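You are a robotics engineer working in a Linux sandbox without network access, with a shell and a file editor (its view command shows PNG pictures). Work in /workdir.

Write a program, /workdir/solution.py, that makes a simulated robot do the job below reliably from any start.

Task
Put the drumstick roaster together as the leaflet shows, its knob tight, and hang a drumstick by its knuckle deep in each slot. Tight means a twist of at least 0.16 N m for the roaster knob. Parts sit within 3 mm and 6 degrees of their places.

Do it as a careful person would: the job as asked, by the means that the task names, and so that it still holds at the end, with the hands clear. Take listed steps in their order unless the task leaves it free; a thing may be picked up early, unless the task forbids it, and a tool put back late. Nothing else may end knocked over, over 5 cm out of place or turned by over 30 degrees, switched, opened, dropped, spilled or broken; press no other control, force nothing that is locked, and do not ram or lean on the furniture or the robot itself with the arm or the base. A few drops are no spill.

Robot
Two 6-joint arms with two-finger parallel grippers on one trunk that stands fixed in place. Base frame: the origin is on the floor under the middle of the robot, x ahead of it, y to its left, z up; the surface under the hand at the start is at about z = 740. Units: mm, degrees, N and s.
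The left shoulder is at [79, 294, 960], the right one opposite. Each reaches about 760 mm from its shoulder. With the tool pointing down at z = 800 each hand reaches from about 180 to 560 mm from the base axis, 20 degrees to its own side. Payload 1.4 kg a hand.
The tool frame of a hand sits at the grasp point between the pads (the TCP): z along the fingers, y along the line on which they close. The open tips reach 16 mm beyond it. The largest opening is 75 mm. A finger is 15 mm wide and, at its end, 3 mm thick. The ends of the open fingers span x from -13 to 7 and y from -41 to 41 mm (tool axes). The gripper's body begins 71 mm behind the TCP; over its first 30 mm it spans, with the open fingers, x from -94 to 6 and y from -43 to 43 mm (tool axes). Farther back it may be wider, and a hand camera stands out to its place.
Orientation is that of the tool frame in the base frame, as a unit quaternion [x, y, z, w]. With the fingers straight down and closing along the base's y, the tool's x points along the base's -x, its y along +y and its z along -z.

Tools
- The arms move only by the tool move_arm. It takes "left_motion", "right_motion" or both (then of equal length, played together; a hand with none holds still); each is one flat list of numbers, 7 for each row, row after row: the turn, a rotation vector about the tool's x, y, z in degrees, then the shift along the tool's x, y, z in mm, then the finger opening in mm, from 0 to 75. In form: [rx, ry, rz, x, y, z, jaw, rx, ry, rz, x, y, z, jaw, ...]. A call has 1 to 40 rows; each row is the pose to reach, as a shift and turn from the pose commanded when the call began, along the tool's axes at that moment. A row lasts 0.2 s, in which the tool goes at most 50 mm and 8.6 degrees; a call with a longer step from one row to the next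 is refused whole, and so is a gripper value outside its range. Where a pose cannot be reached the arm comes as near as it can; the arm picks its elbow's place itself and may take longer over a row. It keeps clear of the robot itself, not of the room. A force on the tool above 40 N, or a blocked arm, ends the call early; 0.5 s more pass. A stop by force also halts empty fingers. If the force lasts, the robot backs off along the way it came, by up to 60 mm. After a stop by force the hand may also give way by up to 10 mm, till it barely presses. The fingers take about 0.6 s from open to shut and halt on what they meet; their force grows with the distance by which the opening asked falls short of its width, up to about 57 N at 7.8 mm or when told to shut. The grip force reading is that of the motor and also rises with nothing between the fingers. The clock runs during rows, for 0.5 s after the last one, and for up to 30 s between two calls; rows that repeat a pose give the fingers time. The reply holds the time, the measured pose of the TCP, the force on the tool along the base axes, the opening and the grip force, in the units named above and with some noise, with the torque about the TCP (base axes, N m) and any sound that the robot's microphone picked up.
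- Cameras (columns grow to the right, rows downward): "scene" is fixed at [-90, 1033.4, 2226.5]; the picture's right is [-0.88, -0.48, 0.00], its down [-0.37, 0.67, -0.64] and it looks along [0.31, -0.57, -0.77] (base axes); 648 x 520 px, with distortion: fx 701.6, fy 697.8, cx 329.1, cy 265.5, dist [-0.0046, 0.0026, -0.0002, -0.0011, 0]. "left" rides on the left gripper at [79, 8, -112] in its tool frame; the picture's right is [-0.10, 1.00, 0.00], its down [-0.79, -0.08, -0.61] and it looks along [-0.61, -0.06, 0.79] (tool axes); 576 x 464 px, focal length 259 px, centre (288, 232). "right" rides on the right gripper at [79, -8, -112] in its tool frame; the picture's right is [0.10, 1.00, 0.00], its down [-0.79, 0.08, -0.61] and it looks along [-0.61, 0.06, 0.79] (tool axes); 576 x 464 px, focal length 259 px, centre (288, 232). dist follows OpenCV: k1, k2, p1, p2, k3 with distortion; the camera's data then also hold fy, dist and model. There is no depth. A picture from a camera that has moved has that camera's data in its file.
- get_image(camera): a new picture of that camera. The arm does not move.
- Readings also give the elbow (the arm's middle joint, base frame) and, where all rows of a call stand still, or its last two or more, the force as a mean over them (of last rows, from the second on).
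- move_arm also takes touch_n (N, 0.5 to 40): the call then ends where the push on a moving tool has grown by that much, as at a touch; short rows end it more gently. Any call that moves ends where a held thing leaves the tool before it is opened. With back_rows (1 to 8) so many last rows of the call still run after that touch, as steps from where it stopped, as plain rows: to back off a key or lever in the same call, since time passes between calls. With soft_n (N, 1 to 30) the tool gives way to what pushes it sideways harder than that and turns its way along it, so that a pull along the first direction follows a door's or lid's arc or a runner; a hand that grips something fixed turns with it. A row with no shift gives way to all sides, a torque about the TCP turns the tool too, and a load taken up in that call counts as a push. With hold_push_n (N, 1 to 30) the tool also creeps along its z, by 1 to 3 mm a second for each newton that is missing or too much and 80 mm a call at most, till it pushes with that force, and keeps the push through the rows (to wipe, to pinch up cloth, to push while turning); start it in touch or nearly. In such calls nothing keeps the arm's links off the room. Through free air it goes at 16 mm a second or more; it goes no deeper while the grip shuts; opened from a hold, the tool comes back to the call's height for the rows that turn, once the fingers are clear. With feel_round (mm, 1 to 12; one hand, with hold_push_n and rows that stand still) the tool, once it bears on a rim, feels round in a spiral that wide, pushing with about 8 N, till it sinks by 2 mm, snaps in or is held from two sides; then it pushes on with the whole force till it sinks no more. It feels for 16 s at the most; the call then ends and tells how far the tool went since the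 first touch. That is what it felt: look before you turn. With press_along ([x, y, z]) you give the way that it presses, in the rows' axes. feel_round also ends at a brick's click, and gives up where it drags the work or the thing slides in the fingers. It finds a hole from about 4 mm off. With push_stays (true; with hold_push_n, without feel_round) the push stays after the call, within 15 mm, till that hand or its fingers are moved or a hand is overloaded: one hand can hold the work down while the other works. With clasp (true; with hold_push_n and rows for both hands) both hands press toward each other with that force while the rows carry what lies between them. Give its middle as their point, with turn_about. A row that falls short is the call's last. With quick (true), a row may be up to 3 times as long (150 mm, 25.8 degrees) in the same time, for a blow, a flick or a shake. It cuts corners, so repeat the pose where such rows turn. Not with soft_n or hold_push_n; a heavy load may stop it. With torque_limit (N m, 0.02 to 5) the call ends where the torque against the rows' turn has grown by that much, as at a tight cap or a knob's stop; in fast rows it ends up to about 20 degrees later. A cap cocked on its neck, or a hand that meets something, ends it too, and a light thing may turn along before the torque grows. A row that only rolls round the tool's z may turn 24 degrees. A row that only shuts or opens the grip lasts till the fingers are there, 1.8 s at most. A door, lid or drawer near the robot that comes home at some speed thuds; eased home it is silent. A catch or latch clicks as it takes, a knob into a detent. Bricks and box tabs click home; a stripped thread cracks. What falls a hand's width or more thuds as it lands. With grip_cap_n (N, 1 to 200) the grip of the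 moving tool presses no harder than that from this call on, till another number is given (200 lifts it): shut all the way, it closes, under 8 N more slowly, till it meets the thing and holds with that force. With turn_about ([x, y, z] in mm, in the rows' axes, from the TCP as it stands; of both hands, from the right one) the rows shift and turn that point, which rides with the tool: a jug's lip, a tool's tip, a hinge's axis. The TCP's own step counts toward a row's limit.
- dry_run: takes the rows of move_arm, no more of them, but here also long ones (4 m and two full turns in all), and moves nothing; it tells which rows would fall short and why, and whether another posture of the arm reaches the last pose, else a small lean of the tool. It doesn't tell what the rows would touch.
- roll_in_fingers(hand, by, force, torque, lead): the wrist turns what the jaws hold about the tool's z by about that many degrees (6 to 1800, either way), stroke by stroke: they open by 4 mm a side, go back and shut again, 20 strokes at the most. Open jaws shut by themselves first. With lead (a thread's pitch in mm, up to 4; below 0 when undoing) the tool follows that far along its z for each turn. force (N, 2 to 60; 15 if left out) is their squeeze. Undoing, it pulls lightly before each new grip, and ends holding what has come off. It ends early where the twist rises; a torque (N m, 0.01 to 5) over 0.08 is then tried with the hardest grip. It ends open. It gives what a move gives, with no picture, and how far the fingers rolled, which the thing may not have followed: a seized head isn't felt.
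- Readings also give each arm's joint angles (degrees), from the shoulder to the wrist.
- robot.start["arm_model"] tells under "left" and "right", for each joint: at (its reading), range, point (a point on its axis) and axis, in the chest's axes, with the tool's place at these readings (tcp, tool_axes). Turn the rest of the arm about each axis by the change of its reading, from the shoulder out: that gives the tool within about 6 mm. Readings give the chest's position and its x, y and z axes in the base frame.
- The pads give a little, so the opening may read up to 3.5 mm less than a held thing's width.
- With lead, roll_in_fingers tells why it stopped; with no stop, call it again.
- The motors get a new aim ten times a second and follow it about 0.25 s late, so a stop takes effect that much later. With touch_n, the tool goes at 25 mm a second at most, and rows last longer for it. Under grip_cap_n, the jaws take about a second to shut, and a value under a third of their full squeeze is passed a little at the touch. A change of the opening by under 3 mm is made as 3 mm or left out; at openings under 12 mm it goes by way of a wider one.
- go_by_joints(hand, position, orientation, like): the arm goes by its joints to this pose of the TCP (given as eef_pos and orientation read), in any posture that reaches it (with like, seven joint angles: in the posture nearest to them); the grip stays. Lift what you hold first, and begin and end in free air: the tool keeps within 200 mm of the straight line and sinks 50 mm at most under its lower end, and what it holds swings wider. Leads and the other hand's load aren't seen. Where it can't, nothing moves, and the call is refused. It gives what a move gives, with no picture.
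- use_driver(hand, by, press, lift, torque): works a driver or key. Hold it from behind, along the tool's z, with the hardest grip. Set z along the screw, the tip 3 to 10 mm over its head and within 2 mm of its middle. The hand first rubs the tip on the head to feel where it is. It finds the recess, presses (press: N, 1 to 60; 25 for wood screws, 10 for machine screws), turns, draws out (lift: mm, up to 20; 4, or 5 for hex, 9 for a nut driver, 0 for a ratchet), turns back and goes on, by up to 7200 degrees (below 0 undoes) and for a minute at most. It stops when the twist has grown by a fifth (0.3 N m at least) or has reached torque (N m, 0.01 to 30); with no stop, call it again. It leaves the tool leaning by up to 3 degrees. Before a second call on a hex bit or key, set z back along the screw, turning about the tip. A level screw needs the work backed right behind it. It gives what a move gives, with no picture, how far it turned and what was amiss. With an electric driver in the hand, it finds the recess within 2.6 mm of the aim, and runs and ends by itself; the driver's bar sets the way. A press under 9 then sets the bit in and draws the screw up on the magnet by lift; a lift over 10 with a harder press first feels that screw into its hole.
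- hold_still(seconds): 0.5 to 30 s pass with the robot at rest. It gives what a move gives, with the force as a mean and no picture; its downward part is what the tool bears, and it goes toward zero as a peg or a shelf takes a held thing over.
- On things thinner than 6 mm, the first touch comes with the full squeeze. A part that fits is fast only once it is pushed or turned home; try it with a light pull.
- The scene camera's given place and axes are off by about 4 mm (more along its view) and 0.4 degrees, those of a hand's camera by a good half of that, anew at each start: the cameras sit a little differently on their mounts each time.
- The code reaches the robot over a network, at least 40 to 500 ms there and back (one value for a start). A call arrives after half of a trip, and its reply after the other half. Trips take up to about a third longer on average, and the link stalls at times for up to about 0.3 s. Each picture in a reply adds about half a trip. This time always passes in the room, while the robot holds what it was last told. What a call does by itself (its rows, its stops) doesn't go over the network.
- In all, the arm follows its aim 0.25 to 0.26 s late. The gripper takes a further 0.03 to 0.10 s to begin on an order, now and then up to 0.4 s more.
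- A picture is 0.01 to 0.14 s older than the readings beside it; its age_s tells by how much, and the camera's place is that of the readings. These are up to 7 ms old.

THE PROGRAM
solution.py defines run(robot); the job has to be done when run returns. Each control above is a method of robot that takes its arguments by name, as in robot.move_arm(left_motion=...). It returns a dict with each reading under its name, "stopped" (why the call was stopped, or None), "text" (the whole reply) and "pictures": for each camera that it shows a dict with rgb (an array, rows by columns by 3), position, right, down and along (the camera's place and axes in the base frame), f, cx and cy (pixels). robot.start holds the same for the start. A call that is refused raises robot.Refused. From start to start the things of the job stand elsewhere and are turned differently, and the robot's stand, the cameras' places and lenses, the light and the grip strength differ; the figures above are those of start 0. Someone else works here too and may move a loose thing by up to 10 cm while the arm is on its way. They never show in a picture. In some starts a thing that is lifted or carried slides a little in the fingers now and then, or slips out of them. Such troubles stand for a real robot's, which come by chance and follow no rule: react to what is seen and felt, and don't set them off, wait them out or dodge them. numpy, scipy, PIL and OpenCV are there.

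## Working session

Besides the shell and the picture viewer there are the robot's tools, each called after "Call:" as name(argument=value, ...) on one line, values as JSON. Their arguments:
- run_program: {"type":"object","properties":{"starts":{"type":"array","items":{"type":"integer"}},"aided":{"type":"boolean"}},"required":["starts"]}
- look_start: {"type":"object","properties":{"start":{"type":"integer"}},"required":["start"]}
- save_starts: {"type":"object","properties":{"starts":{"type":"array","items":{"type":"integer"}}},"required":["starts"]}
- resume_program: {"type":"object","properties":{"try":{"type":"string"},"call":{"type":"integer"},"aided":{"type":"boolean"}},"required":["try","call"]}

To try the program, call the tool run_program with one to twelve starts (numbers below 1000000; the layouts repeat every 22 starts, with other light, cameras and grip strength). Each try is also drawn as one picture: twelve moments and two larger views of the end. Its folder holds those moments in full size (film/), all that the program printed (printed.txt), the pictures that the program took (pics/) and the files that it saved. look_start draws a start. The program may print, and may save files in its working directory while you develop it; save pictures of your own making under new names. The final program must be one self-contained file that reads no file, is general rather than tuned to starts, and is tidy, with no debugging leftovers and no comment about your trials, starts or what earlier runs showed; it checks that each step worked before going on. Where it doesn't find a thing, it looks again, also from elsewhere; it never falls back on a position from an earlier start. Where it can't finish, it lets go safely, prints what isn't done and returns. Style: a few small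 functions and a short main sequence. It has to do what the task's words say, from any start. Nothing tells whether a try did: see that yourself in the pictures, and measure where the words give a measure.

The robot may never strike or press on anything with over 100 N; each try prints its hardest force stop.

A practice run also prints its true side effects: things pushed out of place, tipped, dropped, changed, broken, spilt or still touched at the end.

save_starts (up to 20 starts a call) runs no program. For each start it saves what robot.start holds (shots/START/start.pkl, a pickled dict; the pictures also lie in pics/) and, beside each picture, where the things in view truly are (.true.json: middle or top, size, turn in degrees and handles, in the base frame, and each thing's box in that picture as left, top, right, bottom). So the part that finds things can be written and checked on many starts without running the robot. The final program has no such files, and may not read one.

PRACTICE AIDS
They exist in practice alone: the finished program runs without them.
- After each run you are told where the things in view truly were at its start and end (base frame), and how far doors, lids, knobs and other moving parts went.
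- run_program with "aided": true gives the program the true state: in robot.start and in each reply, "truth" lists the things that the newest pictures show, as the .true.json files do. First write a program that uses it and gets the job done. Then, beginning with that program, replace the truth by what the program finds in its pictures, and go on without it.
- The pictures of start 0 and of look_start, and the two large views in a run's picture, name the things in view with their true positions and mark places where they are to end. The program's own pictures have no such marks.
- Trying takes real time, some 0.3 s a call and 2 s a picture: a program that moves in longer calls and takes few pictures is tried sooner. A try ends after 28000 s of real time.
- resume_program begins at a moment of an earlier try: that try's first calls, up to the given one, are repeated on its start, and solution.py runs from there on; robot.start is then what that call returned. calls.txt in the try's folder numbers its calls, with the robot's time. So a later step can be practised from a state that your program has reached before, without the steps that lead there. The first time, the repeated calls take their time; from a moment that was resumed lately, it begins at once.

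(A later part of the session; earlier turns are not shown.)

```bash
cd /workdir; cat src/i_find.py src/f_fit.py
```

```text
# ---------------------------------------------------------------- finding things

def template(shape, sector):
    """Some points and directions of the edges that show from a sector round the shape."""
    if sector not in shape.templates:
        body, eye = Body(shape, np.eye(4)), shape.middle + aim(*np.multiply(sector, 15))[:, 2] * (350 + shape.reach)
        points, directions = body.edges(eye, max(3, shape.reach / 15))
        seen = np.flatnonzero(in_sight(points, eye, [body]))
        seen = seen[np.linspace(0, len(seen) - 1, min(len(seen), 64)).astype(int)]
        shape.templates[sector] = points[seen], directions[seen]
    return shape.templates[sector]


def match_template(shape, rest, spots, view):
    """For the shape, resting so, at each spot: the summed edge strength and the share of it in view."""
    middles, axes, centre = spots + apply(rest, shape.middle), view.pose[:3, :3], np.float32(view.centre)
    toward = unit(view.eye - middles) @ rest[:3, :3]
    sectors = np.c_[np.arccos(-toward[:, 2]) / RAD, heading(toward.T)] / 15
    sectors[:, 1] *= np.isin(sectors[:, 0].round(), (0, 12), invert=True)
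    sectors, sums = sectors.round().astype(int) @ (100, 1) + 50, np.zeros((len(spots), 2))
    live = view.inside(view.project(middles), -shape.reach / 3) & (norm(view.eye - middles, axis=1) < 620 + shape.reach)
    for sector in np.unique(sectors[live]):
        rows = np.flatnonzero(live & (sectors == sector))
        points, directions = template(shape, (sector // 100, sector % 100 - 50))
        points, directions = apply(rest, points), directions @ rest[:3, :3].T
        along = unit((view.slopes(points + spots[rows].mean(0)) @ directions[..., None])[..., 0])
        doubled = np.c_[along[:, 1] ** 2 - along[:, 0] ** 2, -2 * along[:, 0] * along[:, 1]]
        local = np.float32((spots[rows] - view.eye) @ axes)[:, None] + np.float32(points @ axes)
        found = lookup(view.field, local[..., :2] * (view.focal / np.maximum(local[..., 2:], 1)) + centre)
        strength = found[..., :2].reshape(len(rows), -1) @ np.float32(doubled).ravel()
        sums[rows] = np.c_[strength, found[..., 2].sum(1)] / len(points)
    return sums * (400 / np.maximum(norm(view.eye - middles, axis=1), 300))[:, None] ** 2


def best_views(views, body, count=5):
    shown = [v for v in views if lookup(v.field, v.project(apply(body.pose, body.shape.skin)))[:, 2].mean() > 0.5]
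    return sorted(shown, key=lambda v: norm(v.eye - body.middle))[:count]


def best_of(bodies):
    return max(bodies, key=lambda body: body.support)


def own_spread(body, aside, up, lean, twist):
    """The spread of a pose that may be off sideways and in height, and turned across and about the body's axis."""
    about_middle = np.block([[np.eye(3), cross_matrix(body.middle - body.place) * RAD], [np.zeros((3, 3)), np.eye(3)]])
    return about_middle @ block_diag(np.diag([aside, aside, up]), body.pose[:3, :3] * (lean, lean, twist))


def fit(body, views, scenery, spread, scales=(1,)):
    """Fit a body to the pictures, near the pose that it has.

    `spread` tells how far that may be off; it is widened by the scales till the body is borne out well."""
    spread, best = own_spread(body, *spread), Body(body.shape, body.pose)
    for scale in scales if views else ():
        guess = Body(body.shape, body.pose)
        search(guess, views, scenery, scale * spread)
        search(guess, views, scenery, scale * spread / 3)
        refine([guess], views, scenery, [(body.pose, scale * spread)])
        guess.support -= 0.015 * (scale - 1)
        best = best_of([best, guess])
        if best.support > 0.55:
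            break
    body.pose, body.support = best.pose, best.support
    return body


def evidence(body, views, scenery):
    """The length of the body's edges that the pictures bear out, less that of those that they don't."""
    traces = [Trace(view, body, scenery, 3) for view in views]
    return sum(((t.support() - 0.38) / np.exp(-cdist(t.pixels, t.pixels) ** 2 / 8).sum(1)).sum() for t in traces)


def right_way_round(body, views, scenery):
    """Turn the body end over end if the pictures speak clearly for that."""
    waist = body.shape.skin[norm(body.shape.skin[:, :2], axis=1) > 0.95 * body.shape.radius, 2].mean()
    turned = Body(body.shape, body.pose @ pose(2 * waist * UP, turn((180, 0, 0))))
    fit(turned, views, scenery, (2, 2, 2, 1), (1, 2.5))
    kept = evidence(body, views, scenery)
    if evidence(turned, views, scenery) > kept + 0.1 * abs(kept) + 3:
        body.pose, body.support = turned.pose, turned.support


def right_turn(body, views, scenery, angles):
    """Turn the body about its axis by that one of these angles which the pictures bear out best."""
    poses = body.pose @ pose(axes=spin(angles))
    body.pose = max(poses, key=lambda where: evidence(Body(body.shape, where), views, scenery))
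    fit(body, views, scenery, (1.5, 1, 0.3, 2))


def lying_post(body):
    return body.shape is POST and tilt(body.pose) > 45


def borne_out(body, least):
    """Less is asked for the cup, whose wall mirrors the table, and for a lying post, which may have rolled."""
    vague = body.shape is CUP or lying_post(body)
    return body.support > least * (0.75 if vague and least < 0.45 else 1)


def check(body, least=0.42):
    if not borne_out(body, least):
        raise Trouble(f"the {body.shape.name} isn't where it should be")


def locate(cell, body, views, spread, beside=(), least=0.42, others=()):
    """Fit a body near its pose, else farther off or near one of the other poses, and check that it is there."""
    scenery, found = cell.scenery(body) + list(beside), Body(body.shape, body.pose)
    tries = [(body.pose, scale, 0) for scale in (1, 2.5, 5)] + [(where, 1.3, 0.04) for where in others]
    for where, scale, doubt in tries:
        guess = fit(Body(body.shape, where), views, scenery, spread, (scale,))
        off_axis = [norm(apply(inverse(guess.pose) @ arm.tool, PAD * UP)[:2]) for arm in cell.arms if arm.held is body]
        guess.support -= doubt + 0.012 * max(sum(off_axis) - 5, 0)
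        found = best_of([found, guess])
        if found.support > 0.55:
            break
    log('locate', body.shape.name, found.support, difference(body.pose, found.pose)); snap('locate', views, [found], cell, but=[body]); tell(found)
    check(found, least)
    body.pose, body.support = found.pose, found.support


def standing(period=1, step=1, height=0):
    return pose(UP * height, spin(np.arange(0, period, step)))


def lying(foot, top, length, step, period=360):
    """Poses of a thing on its side, with its axis this high at its foot and its top."""
    axes = aim(90 + np.arcsin((top - foot) / length) / RAD, np.arange(0, period, step), 180)
    return pose(UP * foot - axes[:, :, 2] * (length / 2, length / 2, 0), axes)


def overturned(shape):
    return standing(height=shape.height) @ pose(axes=turn((180, 0, 0)))


# How each thing usually rests, and how else it may.
RESTS = {PAN: [standing(180, 20)],
         WHEEL: [standing(90, 5, 12), standing(90, 5)],
         DRUMSTICK: [lying(29, 14, 122, 10), lying(22, 36, 122, 10), lying(55, 14, 122, 10), lying(60, 55, 122, 10)],
         TRAY: [standing(180, 3)],
         LEAFLET: [standing(360, 4)[np.r_[-8:9]]],
         HOLDER: [standing(90, 8)],
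         KNOB: [standing(), overturned(KNOB), lying(18.6, 18.6, 26, 15)],
         TUBE: [standing(), lying(15.5, 15.5, 70, 8, 180)],
         CUP: [standing(), overturned(CUP), lying(28, 28, 32, 12)],
         LID: [standing(), overturned(LID), lying(22, 7.5, 21, 12)],
         POST: [np.vstack([standing(90, 18), standing(90, 18, 8)]), lying(18, 7, 181, 4)]}
# The order in which things are looked for; those of one group may be taken for each other.
GROUPS = [PAN], [WHEEL], [DRUMSTICK], [TRAY], [LEAFLET], [HOLDER], [KNOB, TUBE, CUP, LID, POST]


class Scan:
    """Pictures of the whole table, with maps of where things stand out from it."""
    LOW, SIZE, STEP = np.array([180, -880]), (250, 510), 3

    def __init__(self, views):
        self.views, self.maps = views, {}
        self.cells = np.indices(self.SIZE).reshape(2, -1).T
        self.spots = np.c_[self.LOW + self.STEP * self.cells, np.full(len(self.cells), TABLE)]
        bare = cv2.morphologyEx(np.uint8(self.share(0, 5) > 0.55), cv2.MORPH_OPEN, np.ones((9, 9))) > 0
        self.top = Outline(cv2.boxPoints(cv2.minAreaRect(np.float32(self.spots[bare.ravel(), :2]))))

    def share(self, height, channel):
        """For each spot, at this height: the share of the views in which that channel of the field is set."""
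        key = 4 * round(height / 4), channel
        if key not in self.maps:
            points = self.spots + UP * key[0]
            free, marked = sum(lookup(v.field, v.project(points))[:, [2, channel]] for v in self.views).T
            self.maps[key] = np.where(free > 0.5, marked / np.maximum(free, 0.5), np.nan).reshape(self.SIZE)
        return self.maps[key]

    def clear_of(self, bodies):
        """A map of the spots that these bodies don't cover."""
        clear = np.ones(self.SIZE, np.uint8)
        for body in bodies:
            cells = (apply(body.pose, body.shape.skin)[:, :2] - self.LOW) / self.STEP
            hull = cv2.convexHull(np.int32(cells[:, ::-1]))
            cv2.polylines(cv2.fillConvexPoly(clear, hull, 0), [hull], True, 0, 3)
        return clear > 0

    def around(self, point, radius):
        return (norm((self.spots - point)[:, :2], axis=1) < radius).reshape(self.SIZE)

    def at(self, image, points):
        cells = ((points[..., :2] - self.LOW) / self.STEP).round().astype(int)
        return image[tuple(np.clip(cells, 0, np.subtract(self.SIZE, 1)).T)].T

    def candidates(self, shape, rests, area, count):
        """The poses in the area at which the shape best matches the pictures, each well apart from the others."""
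        stride, found = 1 if shape.small and shape is not DRUMSTICK else 2, []
        on_top = self.top.distance(self.spots[:, :2]) < 0
        spots = self.spots[(self.cells % stride == 0).all(1) & area.ravel() & on_top]
        shares = {DRUMSTICK: (0.15, 0.35, 0.55), LEAFLET: (0.05,)}.get(shape, (0.15, 0.5, 0.95))
        for rest in rests:
            busy = spots
            for point in apply(rest, np.outer(shares, UP * shape.height)):
                busy = busy[self.at(area & (self.share(point[2], 4 if shape is DRUMSTICK else 3) > 0.55), busy + point)]
            strength, shown = sum(match_template(shape, rest, busy, v) for v in self.views).T
            scores = strength / (shown + 0.2)
            found += [(scores[k], moved(rest, busy[k])) for k in np.argsort(-scores)[:150]]
        poses, middles = [], np.zeros((0, 6))
        for _, where in sorted(found, key=lambda f: -f[0]):
            ends = apply(where, [(0, 0, 0), UP * shape.height]).ravel()
            if len(poses) < count and np.all(norm(middles - ends, axis=1) > 0.3 * shape.reach + 6):
                poses.append(where)
                middles = np.vstack([middles, ends])
        return poses

    def find(self, shape, rests, area, known, count):
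        """Bodies of this shape, fitted to the pictures."""
        rolls = (0, 30, 60) if shape is POST and tilt(rests[0]) > 5 else (0,)
        return [self.refit(Body(shape, where @ pose(axes=spin(roll))), known)
                for where in self.candidates(shape, rests, area, count) for roll in rolls]

    def refit(self, body, known):
        """Fit the body to the pictures; it counts against a small one if it floats, or lies within another."""
        shape, views, scenery = body.shape, best_views(self.views, body), [b for b in known if b is not body]
        lean = 3 if tilt(body.pose) % 175 > 5 or shape is DRUMSTICK else 2 if shape is WHEEL else 0.4
        twist = 2 if shape in (TRAY, LEAFLET, WHEEL) else 7
        fit(body, views, scenery, (4, 5 if shape is PAN else 2.5, lean, twist), (1, 1.8))
        if shape in (CUP, LID, KNOB) and body.support > 0.38:
            right_way_round(body, views, scenery)
        if shape in (PAN, WHEEL) and body.support > 0.25:
            right_turn(body, views, scenery, np.arange(-90, 90, 5) if shape is PAN else (0, 45))
        if shape.small:
            body.support -= 0.01 * max(abs(gaps_to(scenery, apply(body.pose, shape.skin), 0)) - 6, 0)
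        return body


# Where the table is looked at from: swing, radius, height, pitch, yaw and roll of the tool.
STATIONS = np.array([(48, 300, 250, 8, 0, 0), (42, 380, 260, 32, -35, 0), (22, 250, 270, 0, 0, -30),
                     (12, 370, 250, 30, 30, 10), (-8, 270, 250, 4, 0, 30), (-12, 380, 270, 36, -25, -15),
                     (-38, 300, 250, 6, 0, -15), (-42, 400, 250, 30, 30, 10), (-48, 420, 280, 40, -10, 25)])
UNSEEN = Body(Shape("unseen", 1000, 190, block((230, -900, 0), (900, 900, 185))), pose(TABLE * UP))


def survey(cell):
    """Pictures of the whole table from well above it, each time from somewhat different places."""
    known, views, swing = cell.things, [], (0, 6, -6)[cell.surveys % 3]
    cell.surveys += 1
    for arm in cell.arms:
        cell.go(arm, parked(arm))
    cell.things = known + [UNSEEN]
    try:
        for arm in cell.arms:
            for where in STATIONS[2 if arm is cell.left else 0:]:
                cell.go(arm, station(arm, where[0] + swing, *where[1:]))
                views.append(arm.look())
            cell.go(arm, parked(arm))
    finally:
        cell.things = known
    return views


def guesses(cell, scan, shape, stage):
    """Where a thing may be: at stage 0 as it usually rests, at 1 resting otherwise, at 2 on top of other things."""
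    stand, count = {DRUMSTICK: TRAY, POST: HOLDER}.get(shape), 2 * cell.missing(shape) + 1 + 2 * shape.small
    covers = [b for b in cell.things if (b.shape.small if stage == 2 else b.shape is not stand)]
    area, found = scan.clear_of(covers), []
    if shape is TRAY and cell.all(DRUMSTICK) and stage == 0:
        area = scan.around(np.median([body.middle for body in cell.all(DRUMSTICK)], axis=0), 60)
    for rests in (RESTS[shape][:1], RESTS[shape][1:], RESTS[shape])[stage]:
        for height in (3, 15) if stage == 2 and shape.small else (0,):
            found += scan.find(shape, moved(rests, height * UP), area, cell.things, count)
    return found


def take_stock(cell, scan, groups, doubtful=()):
    """Look in the scan for those of these things that aren't known; the guesses that are borne out best are taken."""
    for shapes in groups:
        found = [body for body in doubtful if body.shape in shapes]
        for stage, least in enumerate((0.56, 0.5, 0.42) if shapes[0].radius < 100 else (0.45, 0.45, 0.42)):
            found += [body for shape in shapes if cell.missing(shape) for body in guesses(cell, scan, shape, stage)]
            for body in sorted(found, key=lambda body: -body.support):
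                if cell.missing(body.shape) and borne_out(body, least) and not known_already(cell, body):
                    cell.things.append(body)


def known_already(cell, body):
    """Whether a small body is in the place of another that is known."""
    return body.shape.small and any(norm(body.middle - other.middle) < max(body.shape.radius, other.shape.radius)
                                    for other in cell.things if other.shape.small)


def level_frame(cell, views):
    """Shift and tilt the arms' frame so that the things found stand on the table's top."""
    flat_footed = PAN, HOLDER, TRAY, CUP, LID, TUBE, KNOB
    feet = np.array([body.place for body in cell.things if body.shape in flat_footed and tilt(body.pose) < 5])
    if not len(feet):
        raise Trouble("nothing is to be seen on the table")
    middle, heights, weights = feet.mean(0), feet[:, 2] - TABLE, np.ones(len(feet))
    terms = np.c_[feet[:, :2] - middle[:2], np.ones(len(feet))]
    for _ in range(5):
        plane = np.linalg.solve(terms.T * weights @ terms + np.diag([1e4, 1e4, 0]), terms.T * weights @ heights)
        weights = 1 / (1 + (heights - terms @ plane) ** 2)
    change = pose(middle - UP * plane[2], turn(np.array([-plane[1], plane[0], 0]) / RAD)) @ pose(-middle)
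    for body in cell.things:
        body.pose = change @ body.pose
    for arm in cell.arms:
        arm.chain.frame = change @ arm.chain.frame
    for view in views:
        view.from_readings()


def get_bearings(cell):
    """Calibrate the arms and find the things on the table."""
    views = survey(cell)
    for arm in cell.arms:
        calibrate_mount([view for view in views if view.chain is arm.chain])
    calibrate(views)
    for groups in (GROUPS[:1], GROUPS[:-1], GROUPS):
        take_stock(cell, Scan(views), groups)
        level_frame(cell, views)
    cell.scan, cell.built = Scan(views), cell.all(PAN)
    cell.things += [Body(REST, pose((*w.place[:2], TABLE))) for w in cell.all(WHEEL) if w.place[2] > TABLE + 5]
    log('FOUND', *[f"{b.shape.name[-4:]} {b.support:.2f}" for b in cell.things])


# ---------------------------------------------------------------- fitting shapes to pictures

VIEW_SPREAD = np.repeat([0.5, 0.1], 3)
# Mixes of red, green and blue in which meat stands out; in the last one, bone does.
HUES = np.array([(0.75, 0, -0.75), (0.85, 0, -0.6), (0.9, -0.9, 0), (0.65, 0.2, -0.15)])
DICE = np.random.default_rng(1)


class Trace:
    """The edges that a view should show of a body, and the contrast found across each."""
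    STEP = 0.5

    def __init__(self, view, body, scenery, reach):
        points, directions = body.edges(view.eye, max(1.5, 3 * norm(view.eye - body.middle) / view.focal))
        keep = view.inside(view.project(points))
        if body.shape.name != "fingers":
            keep[keep] = in_sight(points[keep], view.eye, [body, view.hand] + [b for b in scenery if b is not body])
        self.points = points[keep]
        self.pixels, slopes = view.project(self.points), view.slopes(self.points)
        along = unit((slopes @ directions[keep, :, None])[..., 0])
        self.normals = along[:, ::-1] * (1, -1)
        across = self.normals[:, None] @ slopes
        self.by_body = twist_slopes(across, self.points - body.place)[:, 0]
        self.by_view = -twist_slopes(across, self.points - view.eye)[:, 0]
        self.offsets = np.arange(-reach, reach + 0.1, self.STEP)
        wider = np.arange(-reach - 0.5, reach + 0.6, self.STEP)[:, None]
        strip = self.pixels[:, None] + wider * self.normals[:, None]
        colours = sum(lookup(view.logs, strip + shift * along[:, None]) for shift in (-1.3, 0, 1.3)) / 3
        change = colours[:, 2:] - colours[:, :-2]
        if body.shape is DRUMSTICK:
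            inward = np.subtract(*(body.distance(self.points + k * unit(across[:, 0])) for k in (-1.5, 1.5)))
            rises = change @ HUES.T * np.sign(inward)[:, None, None]
            rises[(self.points - body.place) @ body.pose[:3, 2] < 86, :, -1] = 0
            self.contrast, fineness = rises.max(2, initial=0), view.focal / norm(view.eye - body.middle)
            self.leeway, self.weight = max(1.1, 0.8 * fineness), min(0.2 / fineness ** 2, 1)
        else:
            off_table = maximum_filter(view.tints(colours[:, 1:-1])[0], (1, 9)) if len(colours) else 0
            self.contrast = np.hypot(change.mean(2), 0.7 * change.std(2)) * np.clip(off_table / 0.1 - 0.4, 0.1, 1)
            self.leeway, self.weight = 0.7, 1
        self.strength = self.contrast ** 2 / (self.contrast ** 2 + 0.035 ** 2)

    def nearest(self, expected, width):
        """The offset and the strength of the best edge near each expected offset."""
        inner, rows = self.contrast[:, 1:-1], np.arange(len(self.contrast))
        peaks = (inner >= self.contrast[:, :-2]) & (inner > self.contrast[:, 2:])
        worth = peaks * np.sqrt(inner) * np.exp(-0.5 * ((self.offsets[1:-1] - expected[:, None]) / width) ** 2)
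        best = worth.argmax(1) + 1
        before, top, after = (self.contrast[rows, best + k] for k in (-1, 0, 1))
        fine = np.clip((after - before) / np.maximum(4 * top - 2 * (before + after), 1e-6), -0.5, 0.5)
        return self.offsets[best] + fine * self.STEP, self.strength[rows, best] * peaks.any(1)

    def support(self):
        """For each point, how well an edge in the picture bears it out."""
        offset, strength = self.nearest(np.zeros(len(self.points)), 1)
        return strength * np.exp(-0.5 * (offset / self.leeway) ** 2)


def search(body, views, scenery, spread):
    """Move the body, within the spread (a 6 x 6 root), to where its edges meet the most contrast."""
    nearest = min(norm(v.eye - body.middle) / v.focal for v in views)
    wander = norm(spread[:3], 2) + norm(spread[3:], 2) * RAD * body.shape.reach
    traces = [Trace(v, body, scenery, int(np.clip(2.5 * wander / nearest, 4, 40))) for v in views]
    slopes = np.vstack([t.by_body for t in traces]) @ spread / Trace.STEP
    if len(slopes) < 10:
        return
    some = DICE.permutation(len(slopes))[:400]
    strength = np.vstack([np.sqrt(t.strength * np.minimum(t.contrast / 0.15, 1)) for t in traces])
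    strength, slopes = strength[some], slopes[some]
    width, size = strength.shape[1], max(np.median(norm(slopes, axis=1)), 1)
    tries = np.vstack([np.zeros(6), DICE.normal(size=(3000, 6)) * 1.2])
    for blur in np.geomspace(max(size / 4, 1.5), 1, 5):
        table = gaussian_filter1d(strength, blur) - 0.7 * gaussian_filter1d(strength, 4 * blur + 4)
        table[:, [0, -1]] = 0
        index = np.clip(np.float32(tries) @ np.float32(slopes.T) + width / 2, 0, width - 1).astype(np.int32)
        scores = table.ravel()[index + np.arange(len(slopes)) * width].mean(1) - 0.002 * (tries ** 2).sum(1)
        best = tries[np.argsort(-scores)[:30]]
        shape = np.linalg.cholesky(np.linalg.inv(slopes.T @ slopes / len(slopes) / blur ** 2 + 4 * np.eye(6)))
        tries = np.vstack([best, np.repeat(best, 40, 0) + 0.6 * DICE.normal(size=(1200, 6)) @ shape.T])
    change = spread @ best[0]
    body.pose = moved(body.pose, change[:3], change[3:])


def refine(bodies, views, scenery, priors):
    """Fit the bodies, and a small own error of each view, to the edges nearest to them."""
    origins, count = [v.pose for v in views], len(bodies)
    things, means = [*bodies, *views], [mean for mean, _ in priors] + origins
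    trust = block_diag(*[np.linalg.inv(root @ root.T) for _, root in priors],
                       *[np.diag(v.spread ** -2.0) for v in views])
    for widths in ((2, 1.6, 1.3), (1.2, 1, 0.9, 0.8)):
        traces, slopes = [], []
        for (i, body), (j, view) in itertools.product(enumerate(bodies), enumerate(views, count)):
            traces.append(Trace(view, body, scenery + bodies, 5))
            slopes.append(np.zeros((len(traces[-1].points), 6 * len(things))))
            slopes[-1][:, 6 * i:6 * i + 6], slopes[-1][:, 6 * j:6 * j + 6] = traces[-1].by_body, traces[-1].by_view
        state = np.concatenate([difference(mean, thing.pose) for mean, thing in zip(means, things)])
        change, stacked = np.zeros(len(state)), np.vstack(slopes)
        worth = np.concatenate([np.full(len(t.points), t.weight) for t in traces])
        for width in widths:
            offsets, strengths = np.hstack([t.nearest(s @ change, width) for t, s in zip(traces, slopes)])
            weights = worth * strengths / (1 + ((offsets - stacked @ change) / (0.5 * width)) ** 2) ** 2
            stiffness = stacked.T * weights @ stacked + trust
            change = np.linalg.solve(stiffness, stacked.T * weights @ offsets - trust @ state)
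        for thing, step in zip(things, change.reshape(-1, 6)):
            thing.pose = moved(thing.pose, step[:3], step[3:])
    for body in bodies:
        support = np.concatenate([Trace(v, body, scenery + bodies, 3).support() for v in views])
        body.support = support.sum() / (len(support) + 10)
    for view, origin in zip(views, origins):
        view.fitted, view.pose = view.pose, origin


def calibrate_mount(views):
    """Work out where a camera sits on its hand, from the fingers in its pictures."""
    chain, shifts = views[0].chain, []
    for view in views:
        hand, root = view.hand, np.diag([1.9, 1.9, 1.9, 0.1, 0.1, 0.1])
        fingers = Body(Shape("fingers", 60, 16, *hand.shape.solids[:4], bottom=-50), hand.pose)
        search(fingers, [view], [], root)
        refine([fingers], [view], [], [(hand.pose, root)])
        seen = inverse(fingers.pose) @ view.fitted
        shifts.append((inverse(chain.mount) @ seen)[:3, 3])
    chain.errors[18:21] = chain.expected[18:21] = np.median(shifts, axis=0)
    chain.spreads[18:21] = 0.4
```

```bash
cd /workdir; cat src/m_knob.py | grep -n "grip(\|grip_cap\|roll_in"; grep -n "PAD =\|^GRIPS" -A3 src/*.py | head -20; ls runs; for r in runs/04*; do ls -d $r/* | head -3; done; cat dev/lg.sh; grep -h "gripped" runs/04*/*/printed.txt 2>/dev/null | head -3
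```

```text
104:    arm.grip(0, force)
118:    arm.grip(50)
138:    arm.grip(50)
src/j_grip.py:4:GRIPS = {PAN: (1, 5, ()), POST: (4, 14.7, (65, 85, 105, 125, 145)), CUP: (24, 56, (16, 21)),
src/j_grip.py-5-         LID: (24, 34, (18.5, 20.5)), TUBE: (24, 31, (35, 52)), WHEEL: (4, 31.7, (14, 16.5)),
src/j_grip.py-6-         KNOB: (24, 37.2, (14,)), DRUMSTICK: (72, 44, (35,))}
src/j_grip.py:7:PAD = 8      # how far beyond the TCP a part touches the pads
src/j_grip.py-8-BACK = 60    # how far back the hand comes from
src/j_grip.py-9-DROPS = (0, 10, 20, 30, 40, 50)    # how far above its place a part may be let go of, if the hand gets no lower
src/j_grip.py-10-
037_start65
037_start66
037_start67
037_start68
037_start71
037_start72
040_start73
040_start74
040_start75
040_start76
040_start77
040_start78
041_start79
041_start80
041_start81
041_start82
041_start91
041_start97
042_start113
042_start83
042_start84
042_start85
042_start86
042_start92
043_start92
044_start92
045_start85
046_start92
runs/040_start73/calls.txt
runs/040_start73/cp_105.pkl
runs/040_start73/cp_140.pkl
runs/040_start74/calls.txt
runs/040_start74/cp_105.pkl
runs/040_start74/cp_138.pkl
runs/040_start75/calls.txt
runs/040_start75/cp_115.pkl
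runs/040_start75/cp_153.pkl
runs/040_start76/calls.txt
runs/040_start76/cp_127.pkl
runs/040_start76/cp_163.pkl
runs/040_start77/calls.txt
runs/040_start77/cp_103.pkl
runs/040_start77/cp_148.pkl
runs/040_start78/calls.txt
runs/040_start78/cp_104.pkl
runs/040_start78/cp_137.pkl
runs/041_start79/calls.txt
runs/041_start79/cp_107.pkl
runs/041_start79/cp_140.pkl
runs/041_start80/calls.txt
runs/041_start80/cp_124.pkl
runs/041_start80/cp_158.pkl
runs/041_start81/calls.txt
runs/041_start81/cp_103.pkl
runs/041_start81/cp_106.pkl
runs/041_start82/calls.txt
runs/041_start82/cp_101.pkl
runs/041_start82/cp_132.pkl
runs/041_start91/calls.txt
runs/041_start91/cp_109.pkl
runs/041_start91/cp_153.pkl
runs/041_start97/calls.txt
runs/041_start97/cp_101.pkl
runs/041_start97/cp_1015.pkl
runs/042_start113/calls.txt
runs/042_start113/cp_106.pkl
runs/042_start113/cp_140.pkl
runs/042_start83/calls.txt
runs/042_start83/cp_105.pkl
runs/042_start83/cp_136.pkl
runs/042_start84/calls.txt
runs/042_start84/cp_106.pkl
runs/042_start84/cp_140.pkl
runs/042_start85/calls.txt
runs/042_start85/cp_103.pkl
runs/042_start85/cp_135.pkl
runs/042_start86/calls.txt
runs/042_start86/cp_107.pkl
runs/042_start86/cp_140.pkl
runs/042_start92/calls.txt
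runs/042_start92/cp_1020.pkl
runs/042_start92/cp_1085.pkl
runs/043_start92/calls.txt
runs/043_start92/film
runs/043_start92/film.png
runs/044_start92/calls.txt
runs/044_start92/film
runs/044_start92/film.png
runs/045_start85/calls.txt
runs/045_start85/film
runs/045_start85/film.png
runs/046_start92/calls.txt
runs/046_start92/film
runs/046_start92/film.png
#!/bin/bash
# lg.sh run pattern width
cat /workdir/runs/$1*/log.txt | grep -E "${2:-.}" | sed 's/np.float64//g; s/  */ /g; s/\[ /[/g; s/ \]/]/g' | cut -c1-${3:-200}
```

```bash
cd /workdir; cat src/m_knob.py src/j_grip.py
```

```text
# ---------------------------------------------------------------- drawing the pan near, tightening the knob

HANDY = 370    # the distance from a shoulder at which the arm gets all round the wheel


def rim_grips(pan):
    """Poses of the tool for pinching the pan's rim, clear of its handles, and the heading of each."""
    around = np.array([a for a in range(0, 360, 5) if abs(wrap(a, 180)) > 24])
    around, pitch, roll = np.array(list(itertools.product(around + heading(pan.pose[:, 0]), (20, 28), (90, -90)))).T
    axes = aim(pitch, around + 180, roll)
    return pose(pan.place + 101.3 * level(around) + 16.5 * UP - PAD * axes[..., 2], axes), around


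def plan_draw(cell, arm, pan):
    """A grip on the rim and a straight pull that bring the pan nearer to the arm, or None."""
    def miss(places):
        return np.maximum(norm((places - arm.chain.base)[..., :2], axis=-1) - HANDY, 0)

    shifts = np.arange(0, 240, 10)[:, None] * level(np.arange(0, 360, 5))[:, None]
    rim = apply(pan.pose, PAN.skin[norm(PAN.skin[:, :2], axis=1) > 101][::3])
    gaps = gaps_to(cell.scenery(*cell.built), rim + shifts[:, :, None], 0, table=False)
    inside = -cell.scan.top.distance((pan.place + shifts)[..., :2].reshape(-1, 2)).reshape(gaps.shape)
    free = (gaps >= min(15, gaps[0, 0] - 2)) & (inside > 120)
    shifts = shifts[np.logical_and.accumulate(free, axis=1)]
    gains = miss(pan.place) - miss(pan.place + shifts) - 0.1 * norm(shifts, axis=1)
    tools, around = rim_grips(pan)
    for shift in shifts[np.argsort(-gains)][:min((gains > 20).sum(), 100)]:
        askew = abs(wrap(around - heading(shift)))
        ends = np.stack([tools, moved(tools, shift)])[:, askew < 20]
        angles = arm.chain.solve(np.concatenate([ends, ends @ pose(-BACK * UP)]))
        joints = joint_room(angles - arm.chain.errors[:6]).min(0)
        if len(joints) and joints.max() > 4:
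            best = (np.minimum(joints, 12) - askew[askew < 20] / 2 - 99 * (joints <= 4)).argmax()
            if cell.room(arm, angles[:, best], ajar(PAN), cell.built).min() > 0:
                return ends[0, best], shift
    return None


def carry_along(parts, change):
    for part in parts:
        part.pose = change @ part.pose


def find_top(cell, views, spread=(2, 1.5, 1, 4), beside=(), least=0.42):
    """Find the wheel, or the post before the wheel is on, and with it the other parts; both have play in the pan."""
    top, held = [part for part in cell.built if part.shape in (POST, WHEEL)][-1], [arm.held for arm in cell.arms]
    before, (pan, *riders) = top.pose, [b for b in [*cell.built, *hanging(cell).values()] if b not in (top, *held)]
    locate(cell, top, views, spread, beside, least, before @ pose(axes=spin([5, -5, 10, -10])))
    carry_along(riders, top.pose @ inverse(before))
    pan.pose = moved(pan.pose, top.place - before[:3, 3])


def sight_roaster(cell, arm):
    """Find the roaster again, near where it is thought to be."""
    pan, before = cell.the(PAN), cell.the(PAN).pose
    for camera in (arm, cell.other(arm)):
        watch(cell, camera, cell.the(WHEEL).place, least=280)
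    views = [arm.look(), cell.other(arm).look()]
    locate(cell, pan, views, (6, 1.5, 0.3, 5))
    carry_along(cell.built[1:], pan.pose @ inverse(before))
    find_top(cell, views)


def draw_pan(cell, arm):
    """Pull the roaster over the table by its rim till the arm gets all round it."""
    pan = cell.the(PAN)
    for _ in range(3):
        way = plan_draw(cell, arm, pan)
        if way is None:
            break
        tool, shift = way
        log('DRAW', shift, 'D', norm((pan.place - arm.chain.base)[:2]), norm((pan.place + shift - arm.chain.base)[:2]))
        take_hold(cell, arm, pan, tool, 200, GRIPS[PAN][1])
        arm.held, start = None, arm.tool
        try:
            arm.slide(moved(start, shift), pace=10)
        finally:
            carry_along(cell.built, pose(difference(start, arm.tool)[:3] * (1, 1, 0)))
        log('drawn', difference(moved(start, shift), arm.tool), _R.last[arm.side + '_wrist_force'], arm.width)
        arm.settle(arm.tool, tries=1)
        release(arm)
        sight_roaster(cell, arm)
    checkpoint(cell, 'drawn')


def stroke_poses(arm, wheel):
    """Poses of the tool, ten degrees apart, along the longest clockwise stroke that the arm can make about the knob."""
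    middle = apply(wheel.pose, 34 * UP)
    axes = aim(np.arange(0, 50, 5)[:, None], heading(middle - arm.chain.base) + np.arange(90, -91, -10))
    tools = pose(middle - PAD * axes[..., 2], axes)
    low, high = joint_room(arm.chain.solve(np.stack([tools, tools @ pose(-40 * UP)])) - arm.chain.errors[:6])
    good = (low > 10) & (high.max(1, keepdims=True) > 10)
    best = (good.sum(1) - 0.7 * np.arange(len(good))).argmax()
    if good[best].sum() < 5:
        raise Trouble("the knob is out of reach")
    return tools[best, good[best]]


def stroke(arm, tools, force, torque, pace, back=0):
    """Grip the knob and turn it through these poses; tells whether the twist grew by `torque` on the way.

    If so, the knob is turned `back`, and takes the post along to the middle of its play."""
    arm.settle(tools[0], size=2.4, within=(1.5, 2), tries=2)
    arm.grip(0, force)
    if abs(arm.width - GRIPS[KNOB][1]) > 3.5:
        raise Trouble("the fingers didn't close well on the knob")
    try:
        arm.slide(*tools[1:], pace=pace, torque_limit=torque)
        stopped = False
    except Trouble as stop:
        if "torque" not in str(stop):
            raise
        stopped = True
    if stopped and back:
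        arm.slide(about(apply(arm.tool, PAD * UP), spin(back)) @ arm.tool, pace=4)
    reached = np.argmin([norm(difference(tool, arm.tool)[3:]) for tool in tools])
    log('stroke', force, arm.width, _R.last[arm.side + '_gripper_force'], _R.last[arm.side + '_torque'], 'at', reached, stopped)
    arm.grip(50)
    arm.slide(*tools[reached::-1], pace=30)
    return stopped


def knob_is_down(cell, arm):
    knob, wheel = cell.the(KNOB), cell.the(WHEEL)
    knob.pose = wheel.pose @ pose(21.5 * UP)
    look_with_both(cell, arm, [knob, wheel], [own_spread(knob, 1, 3, 1, 1), base_spread(wheel)])
    log('knob height', apply(inverse(wheel.pose), knob.place))
    check(knob)
    return apply(inverse(wheel.pose), knob.place)[2] < 21.5


def tighten(cell, arm):
    """Screw the knob down till the twist rises, and then turn it tight with a firm grip."""
    wheel = cell.the(WHEEL)
    tools = stroke_poses(arm, wheel)
    above = tools @ pose(-40 * UP)
    above = above[joint_room(arm.chain.solve(above) - arm.chain.errors[:6]).argmax()]
    arm.grip(50)
    cell.go(arm, above)
    watch(cell, cell.other(arm), cell.the(KNOB).middle, (0, 0, 0), arm.solve(tools[::3]))
    knob_is_down(cell, arm)
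    tools = stroke_poses(arm, wheel)
    arm.slide(above @ pose(40 * UP), *tools[len(tools) // 2::-1], pace=20)
    for _ in range(300 // (len(tools) - 1)):
        if stroke(arm, tools, 18, 0.14, 30) and knob_is_down(cell, arm) and stroke(arm, tools[:5], 25, 0.3, 8, back=5):
            cell.tight = True
            break
    arm.slide(*tools[:len(tools) // 2], above, pace=20)
    if not cell.tight:
        raise Trouble("the knob doesn't get tight")
    sight_roaster(cell, arm)
    checkpoint(cell, 'tight')


# ---------------------------------------------------------------- choosing grips

# For each part: in how many ways round it may be gripped, its width there, and the heights at which to grip it.
GRIPS = {PAN: (1, 5, ()), POST: (4, 14.7, (65, 85, 105, 125, 145)), CUP: (24, 56, (16, 21)),
         LID: (24, 34, (18.5, 20.5)), TUBE: (24, 31, (35, 52)), WHEEL: (4, 31.7, (14, 16.5)),
         KNOB: (24, 37.2, (14,)), DRUMSTICK: (72, 44, (35,))}
PAD = 8      # how far beyond the TCP a part touches the pads
BACK = 60    # how far back the hand comes from
DROPS = (0, 10, 20, 30, 40, 50)    # how far above its place a part may be let go of, if the hand gets no lower


def ajar(shape):
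    """The opening with which the fingers pass round a part."""
    return min(GRIPS[shape][1] + {LID: 16, PAN: 16, POST: 19, DRUMSTICK: 12}.get(shape, 22), OPEN)


@functools.cache
def grips(shape):
    """Poses of the tool in the part's frame, by kind of grip and by the way round."""
    ways, _, heights = GRIPS[shape]
    pitches = np.arange(-172.5, 181, 7.5)
    if shape is DRUMSTICK:
        pitches = pitches[abs(abs(pitches) - 97.5) < 16]
    axes = aim(pitches[:, None], np.arange(ways) * 360 / ways)
    pads = PAD + 3.5 * (shape is POST) * (abs(pitches) > 50)[:, None, None]
    tools = np.vstack([pose(UP * height - pads * axes[..., 2], axes) for height in heights])
    return tools[[fits_round(shape, tool) for tool in tools[:, 0]]]


def fits_round(shape, grip):
    balls = hand_balls(GRIPS[shape][1] + 4)
    gaps = shape.distance(apply(grip, balls[:, :3])) - balls[:, 3]
    return gaps.min() > 1.2 and gaps[balls[:, 3] > 0].min() > 4


def grip_costs(cell, arm, body, tools, rise, spare=2):
    """What speaks against each pose of the tool, for a hand that leaves it both backward and upward.

    The joints are to have some degrees to `spare`."""
    stops = arm.chain.solve(np.stack([tools, tools @ pose(-BACK * UP), moved(tools, rise * UP)]))
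    joints, costs = joint_room(stops - arm.chain.errors[:6]).min(0) - spare, np.full(tools.shape[:-2], np.inf)
    good = (joints > 1) & (tools[..., 2, 2] < 0.1)
    if good.any():
        gaps = cell.room(arm, stops[:2, good].reshape(-1, 6), ajar(body.shape), [body]).reshape(2, -1).min(0)
        stretch = np.exp((-stops[..., good, 2].min(0) - 60) / 8)
        lean = 1 + tools[good][:, 2, 2] + 0.5 * (stops[0, good, 5] / 90) ** 2
        costs[good] = np.where(gaps > 3, 8 / joints[good] + 8 / np.maximum(gaps, 3) + stretch + lean, np.inf)
    return costs


def best_grips(cell, body, where, rise=30, drops=(0,), skews=(0,), rolls=(0,)):
    """For each arm and kind of grip on the body at this pose: the least cost, and the tool's pose for it.

    The tool may also be higher by one of the drops, askew by one of the skews, or round by one of the rolls."""
    shape, pads, variants = body.shape, grips(body.shape) @ pose(PAD * UP), list(itertools.product(drops, skews, rolls))
    tools = [moved(where @ pose(axes=spin(roll)) @ pads, drop * UP, skew * UP) for drop, skew, roll in variants]
    tools = np.concatenate(tools, 1) @ pose(-PAD * UP)
    drop, skew, roll = np.repeat(variants, GRIPS[shape][0], axis=0).T
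    costs = np.array([grip_costs(cell, arm, body, tools, (rise - drop)[:, None]) for arm in cell.arms])
    costs += drop / 40 + abs(skew) / 5 + abs(roll) / 30
    lever = norm((pads[:, 0, :3, 3] - shape.middle) @ where[:2, :3].T, axis=1)
    return costs.min(2) + shape.mass * lever / 8, tools[np.arange(len(tools)), costs.argmin(2)]


def best_way(cell, arm, goals, rise, drops=(0,)):
    """The pose, as good as a goal or right above one, to which the arm can best bring what it holds."""
    ways = GRIPS[arm.held.shape][0]
    poses = (goals[..., None, :, :] @ pose(axes=spin(np.arange(ways) * 360 / ways))).reshape(-1, 4, 4)
    poses, drop = np.array([moved(poses, drop * UP) for drop in drops]), np.array(drops)[:, None]
    costs = grip_costs(cell, arm, arm.held, poses @ inverse(arm.hold), (rise - drop)[..., None], spare=0) + drop / 40
    if costs.min() == np.inf:
        raise Trouble(f"the {arm.held.shape.name} can't be brought to its place as it is held")
    return poses.reshape(-1, 4, 4)[costs.argmin()]


def stopovers(cell, body, aslant=False, count=100, tries=2500):
    """Poses in which the body could be put down within easy reach of each arm, so as to be gripped anew."""
    rests = {WHEEL: standing(), DRUMSTICK: RESTS[DRUMSTICK][0], POST: lying(18, 7, 181, 360)}
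    rests, top, found = rests.get(body.shape, [poses[0] for poses in RESTS[body.shape]]), cell.scan.top, []
    if aslant:
        rests = lying(9, 9 + 0.7 * body.shape.height, body.shape.height, 360)
    for arm in cell.arms:
        reaches = level(DICE.uniform(-65, 65, tries)) * DICE.uniform(270, 530, (tries, 1))
        spots = arm.chain.base * (1, 1, 0) + TABLE * UP + reaches
        poses = pose(spots, spin(DICE.uniform(0, 360, tries))) @ DICE.choice(rests, tries)
        skins = apply(poses, body.shape.skin[::3])
        inside = -top.distance(skins[..., :2].reshape(-1, 2)).reshape(tries, -1).max(1)
        room = np.minimum(gaps_to(cell.scenery(body), skins, 0, 30, table=False), inside - 40)
        found += [poses[k] for k in np.argsort(-room)[:count] if room[k] >= 12]
    if not found:
        raise Trouble(f"there is no room to put the {body.shape.name} down")
    return np.array(found)


def plan(cell, body, there):
    """The arm and the tool's pose for gripping the body, and a stopover if that grip won't do for the goal.

    `there` holds what each arm and kind of grip cost at the goal."""
    leeway = dict(skews=range(-30, 31, 15), rolls=range(-30, 46, 15)) if lying_post(body) else {}
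    here, tools = best_grips(cell, body, body.pose, **leeway)
    costs, stopover = here + there, None
    if costs.min() > 10:
        poses = stopovers(cell, body)
        stops = np.array([best_grips(cell, body, where)[0] for where in poses])
        onward = (stops + there).min((1, 2))
        onward = np.minimum(onward, (stops + (stops + onward[:, None, None]).min(0)).min((1, 2)) + 3)
        ways = here + stops + onward[:, None, None] + 3
        if ways.min() < costs.min():
            best = ways.min((1, 2)).argmin()
            costs, stopover = ways[best], poses[best]
    if costs.min() == np.inf:
        raise Trouble(f"no grip will do for the {body.shape.name}")
    side, kind = np.unravel_index(costs.argmin(), costs.shape)
    log('PLAN', body.shape.name, cell.arms[side].side, costs.min(), 'tool z', tools[side, kind, :3, 2], 'at', body.middle, None if stopover is None else stopover[:3, 2:].T)
    return cell.arms[side], tools[side, kind], stopover
```

```bash
cd /workdir; cat runs/04[012]*/log.txt | grep "gripped" | sed 's/.*gripped//' | awk '$2<21 && $1>33 {print int($1)}' | sort -n | uniq -c | tr '\n' ';'; echo; cat runs/04[012]*/log.txt | grep "gripped" | head -2; cat runs/04[012]*/log.txt | grep "both \[('wheel'" | sed 's/np.float64//g' | grep -o "('wheel', [0-9.]*), ('[ a-z]*', [0-9.]*)" | awk '{print $NF}' | tr -d ')' | sort -n | head -12 | tr '\n' ' '; grep -h "TROUBLE" runs/04[012]*/log.txt | sed 's/.*TROUBLE//' | cut -c1-70 | sort | uniq -c
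```

```text
      5 39;     28 40;     88 41;     38 42;
[49 118s 107c] gripped 15.5 54.2 [ 0.27  0.02  1.3  -0.04 -0.12 -0.05]
[83 185s 112c] gripped 55.1 53.9 [ 1.27  0.36  0.39  0.05 -0.17 -0.14]
0.01 0.25 0.37 0.37 0.37 0.41 0.42 0.44 0.44 0.45 0.45 0.46       1  a drumstick won't go into its slot [('hang_one', 2074), ('slide_in', 
      1  the drumstick had to be put down, to be gripped anew [('hang_one', 20
      1  the drumstick isn't where it should be [('hang_deeper', 2096), ('slid
      1  the drumstick isn't where it should be [('hang_one', 2028), ('hand_ov
      2  the drumstick isn't where it should be [('hang_one', 2073), ('hand_ov
      2  the drumstick isn't where it should be [('hang_one', 2074), ('slide_i
      2  the fingers didn't close well on the drumstick [('hang_one', 2070), (
      1  the fingers didn't close well on the roaster post [('fit_part', 1637)
      1  the left arm was stopped: stopped in row 15 (left hand): the held thi
      1  the left arm was stopped: stopped in row 6 (left hand): the held thin
      1  the left arm was stopped: stopped in row 7 (left hand): the held thin
      1  the left arm was stopped: stopped in row 8 (left hand): the held thin
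      1  the right arm was stopped: stopped in row 12 (right hand): the held t
      1  the right arm was stopped: stopped in row 17 (right hand): the held t
      1  the right arm was stopped: stopped in row 19 (right hand): the held t
      1  the right arm was stopped: stopped in row 5 (right hand): the held th
      1  the right arm was stopped: stopped in row 8 (right hand): the held th
      1  the right arm was stopped: stopped in row 9 (right hand): the held th
      3  the roaster post can't be brought to its place as it is held [('fit_p
      2  the roaster post had to be put down, to be gripped anew [('fit_part',
      1  the roaster post isn't where it should be [('fit_part', 1628), ('fetc
      2  the roaster post isn't where it should be [('fit_part', 1637), ('fetc
      1  the roaster post isn't where it should be [('fit_part', 1691), ('thre
      2  the roaster post won't go on [('fit_part', 1642), ('thread_on', 1670)
      1  the slotted wheel isn't where it should be [('fit_part', 1677), ('fet
      1  the smoke cup lid isn't where it should be [('fit_part', 1637), ('fet
      1  there is no clear way for the right arm [('hang_one', 2070), ('fetch'
      1  there is no clear way for the right arm [('look_again', 2138), ('surv
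```

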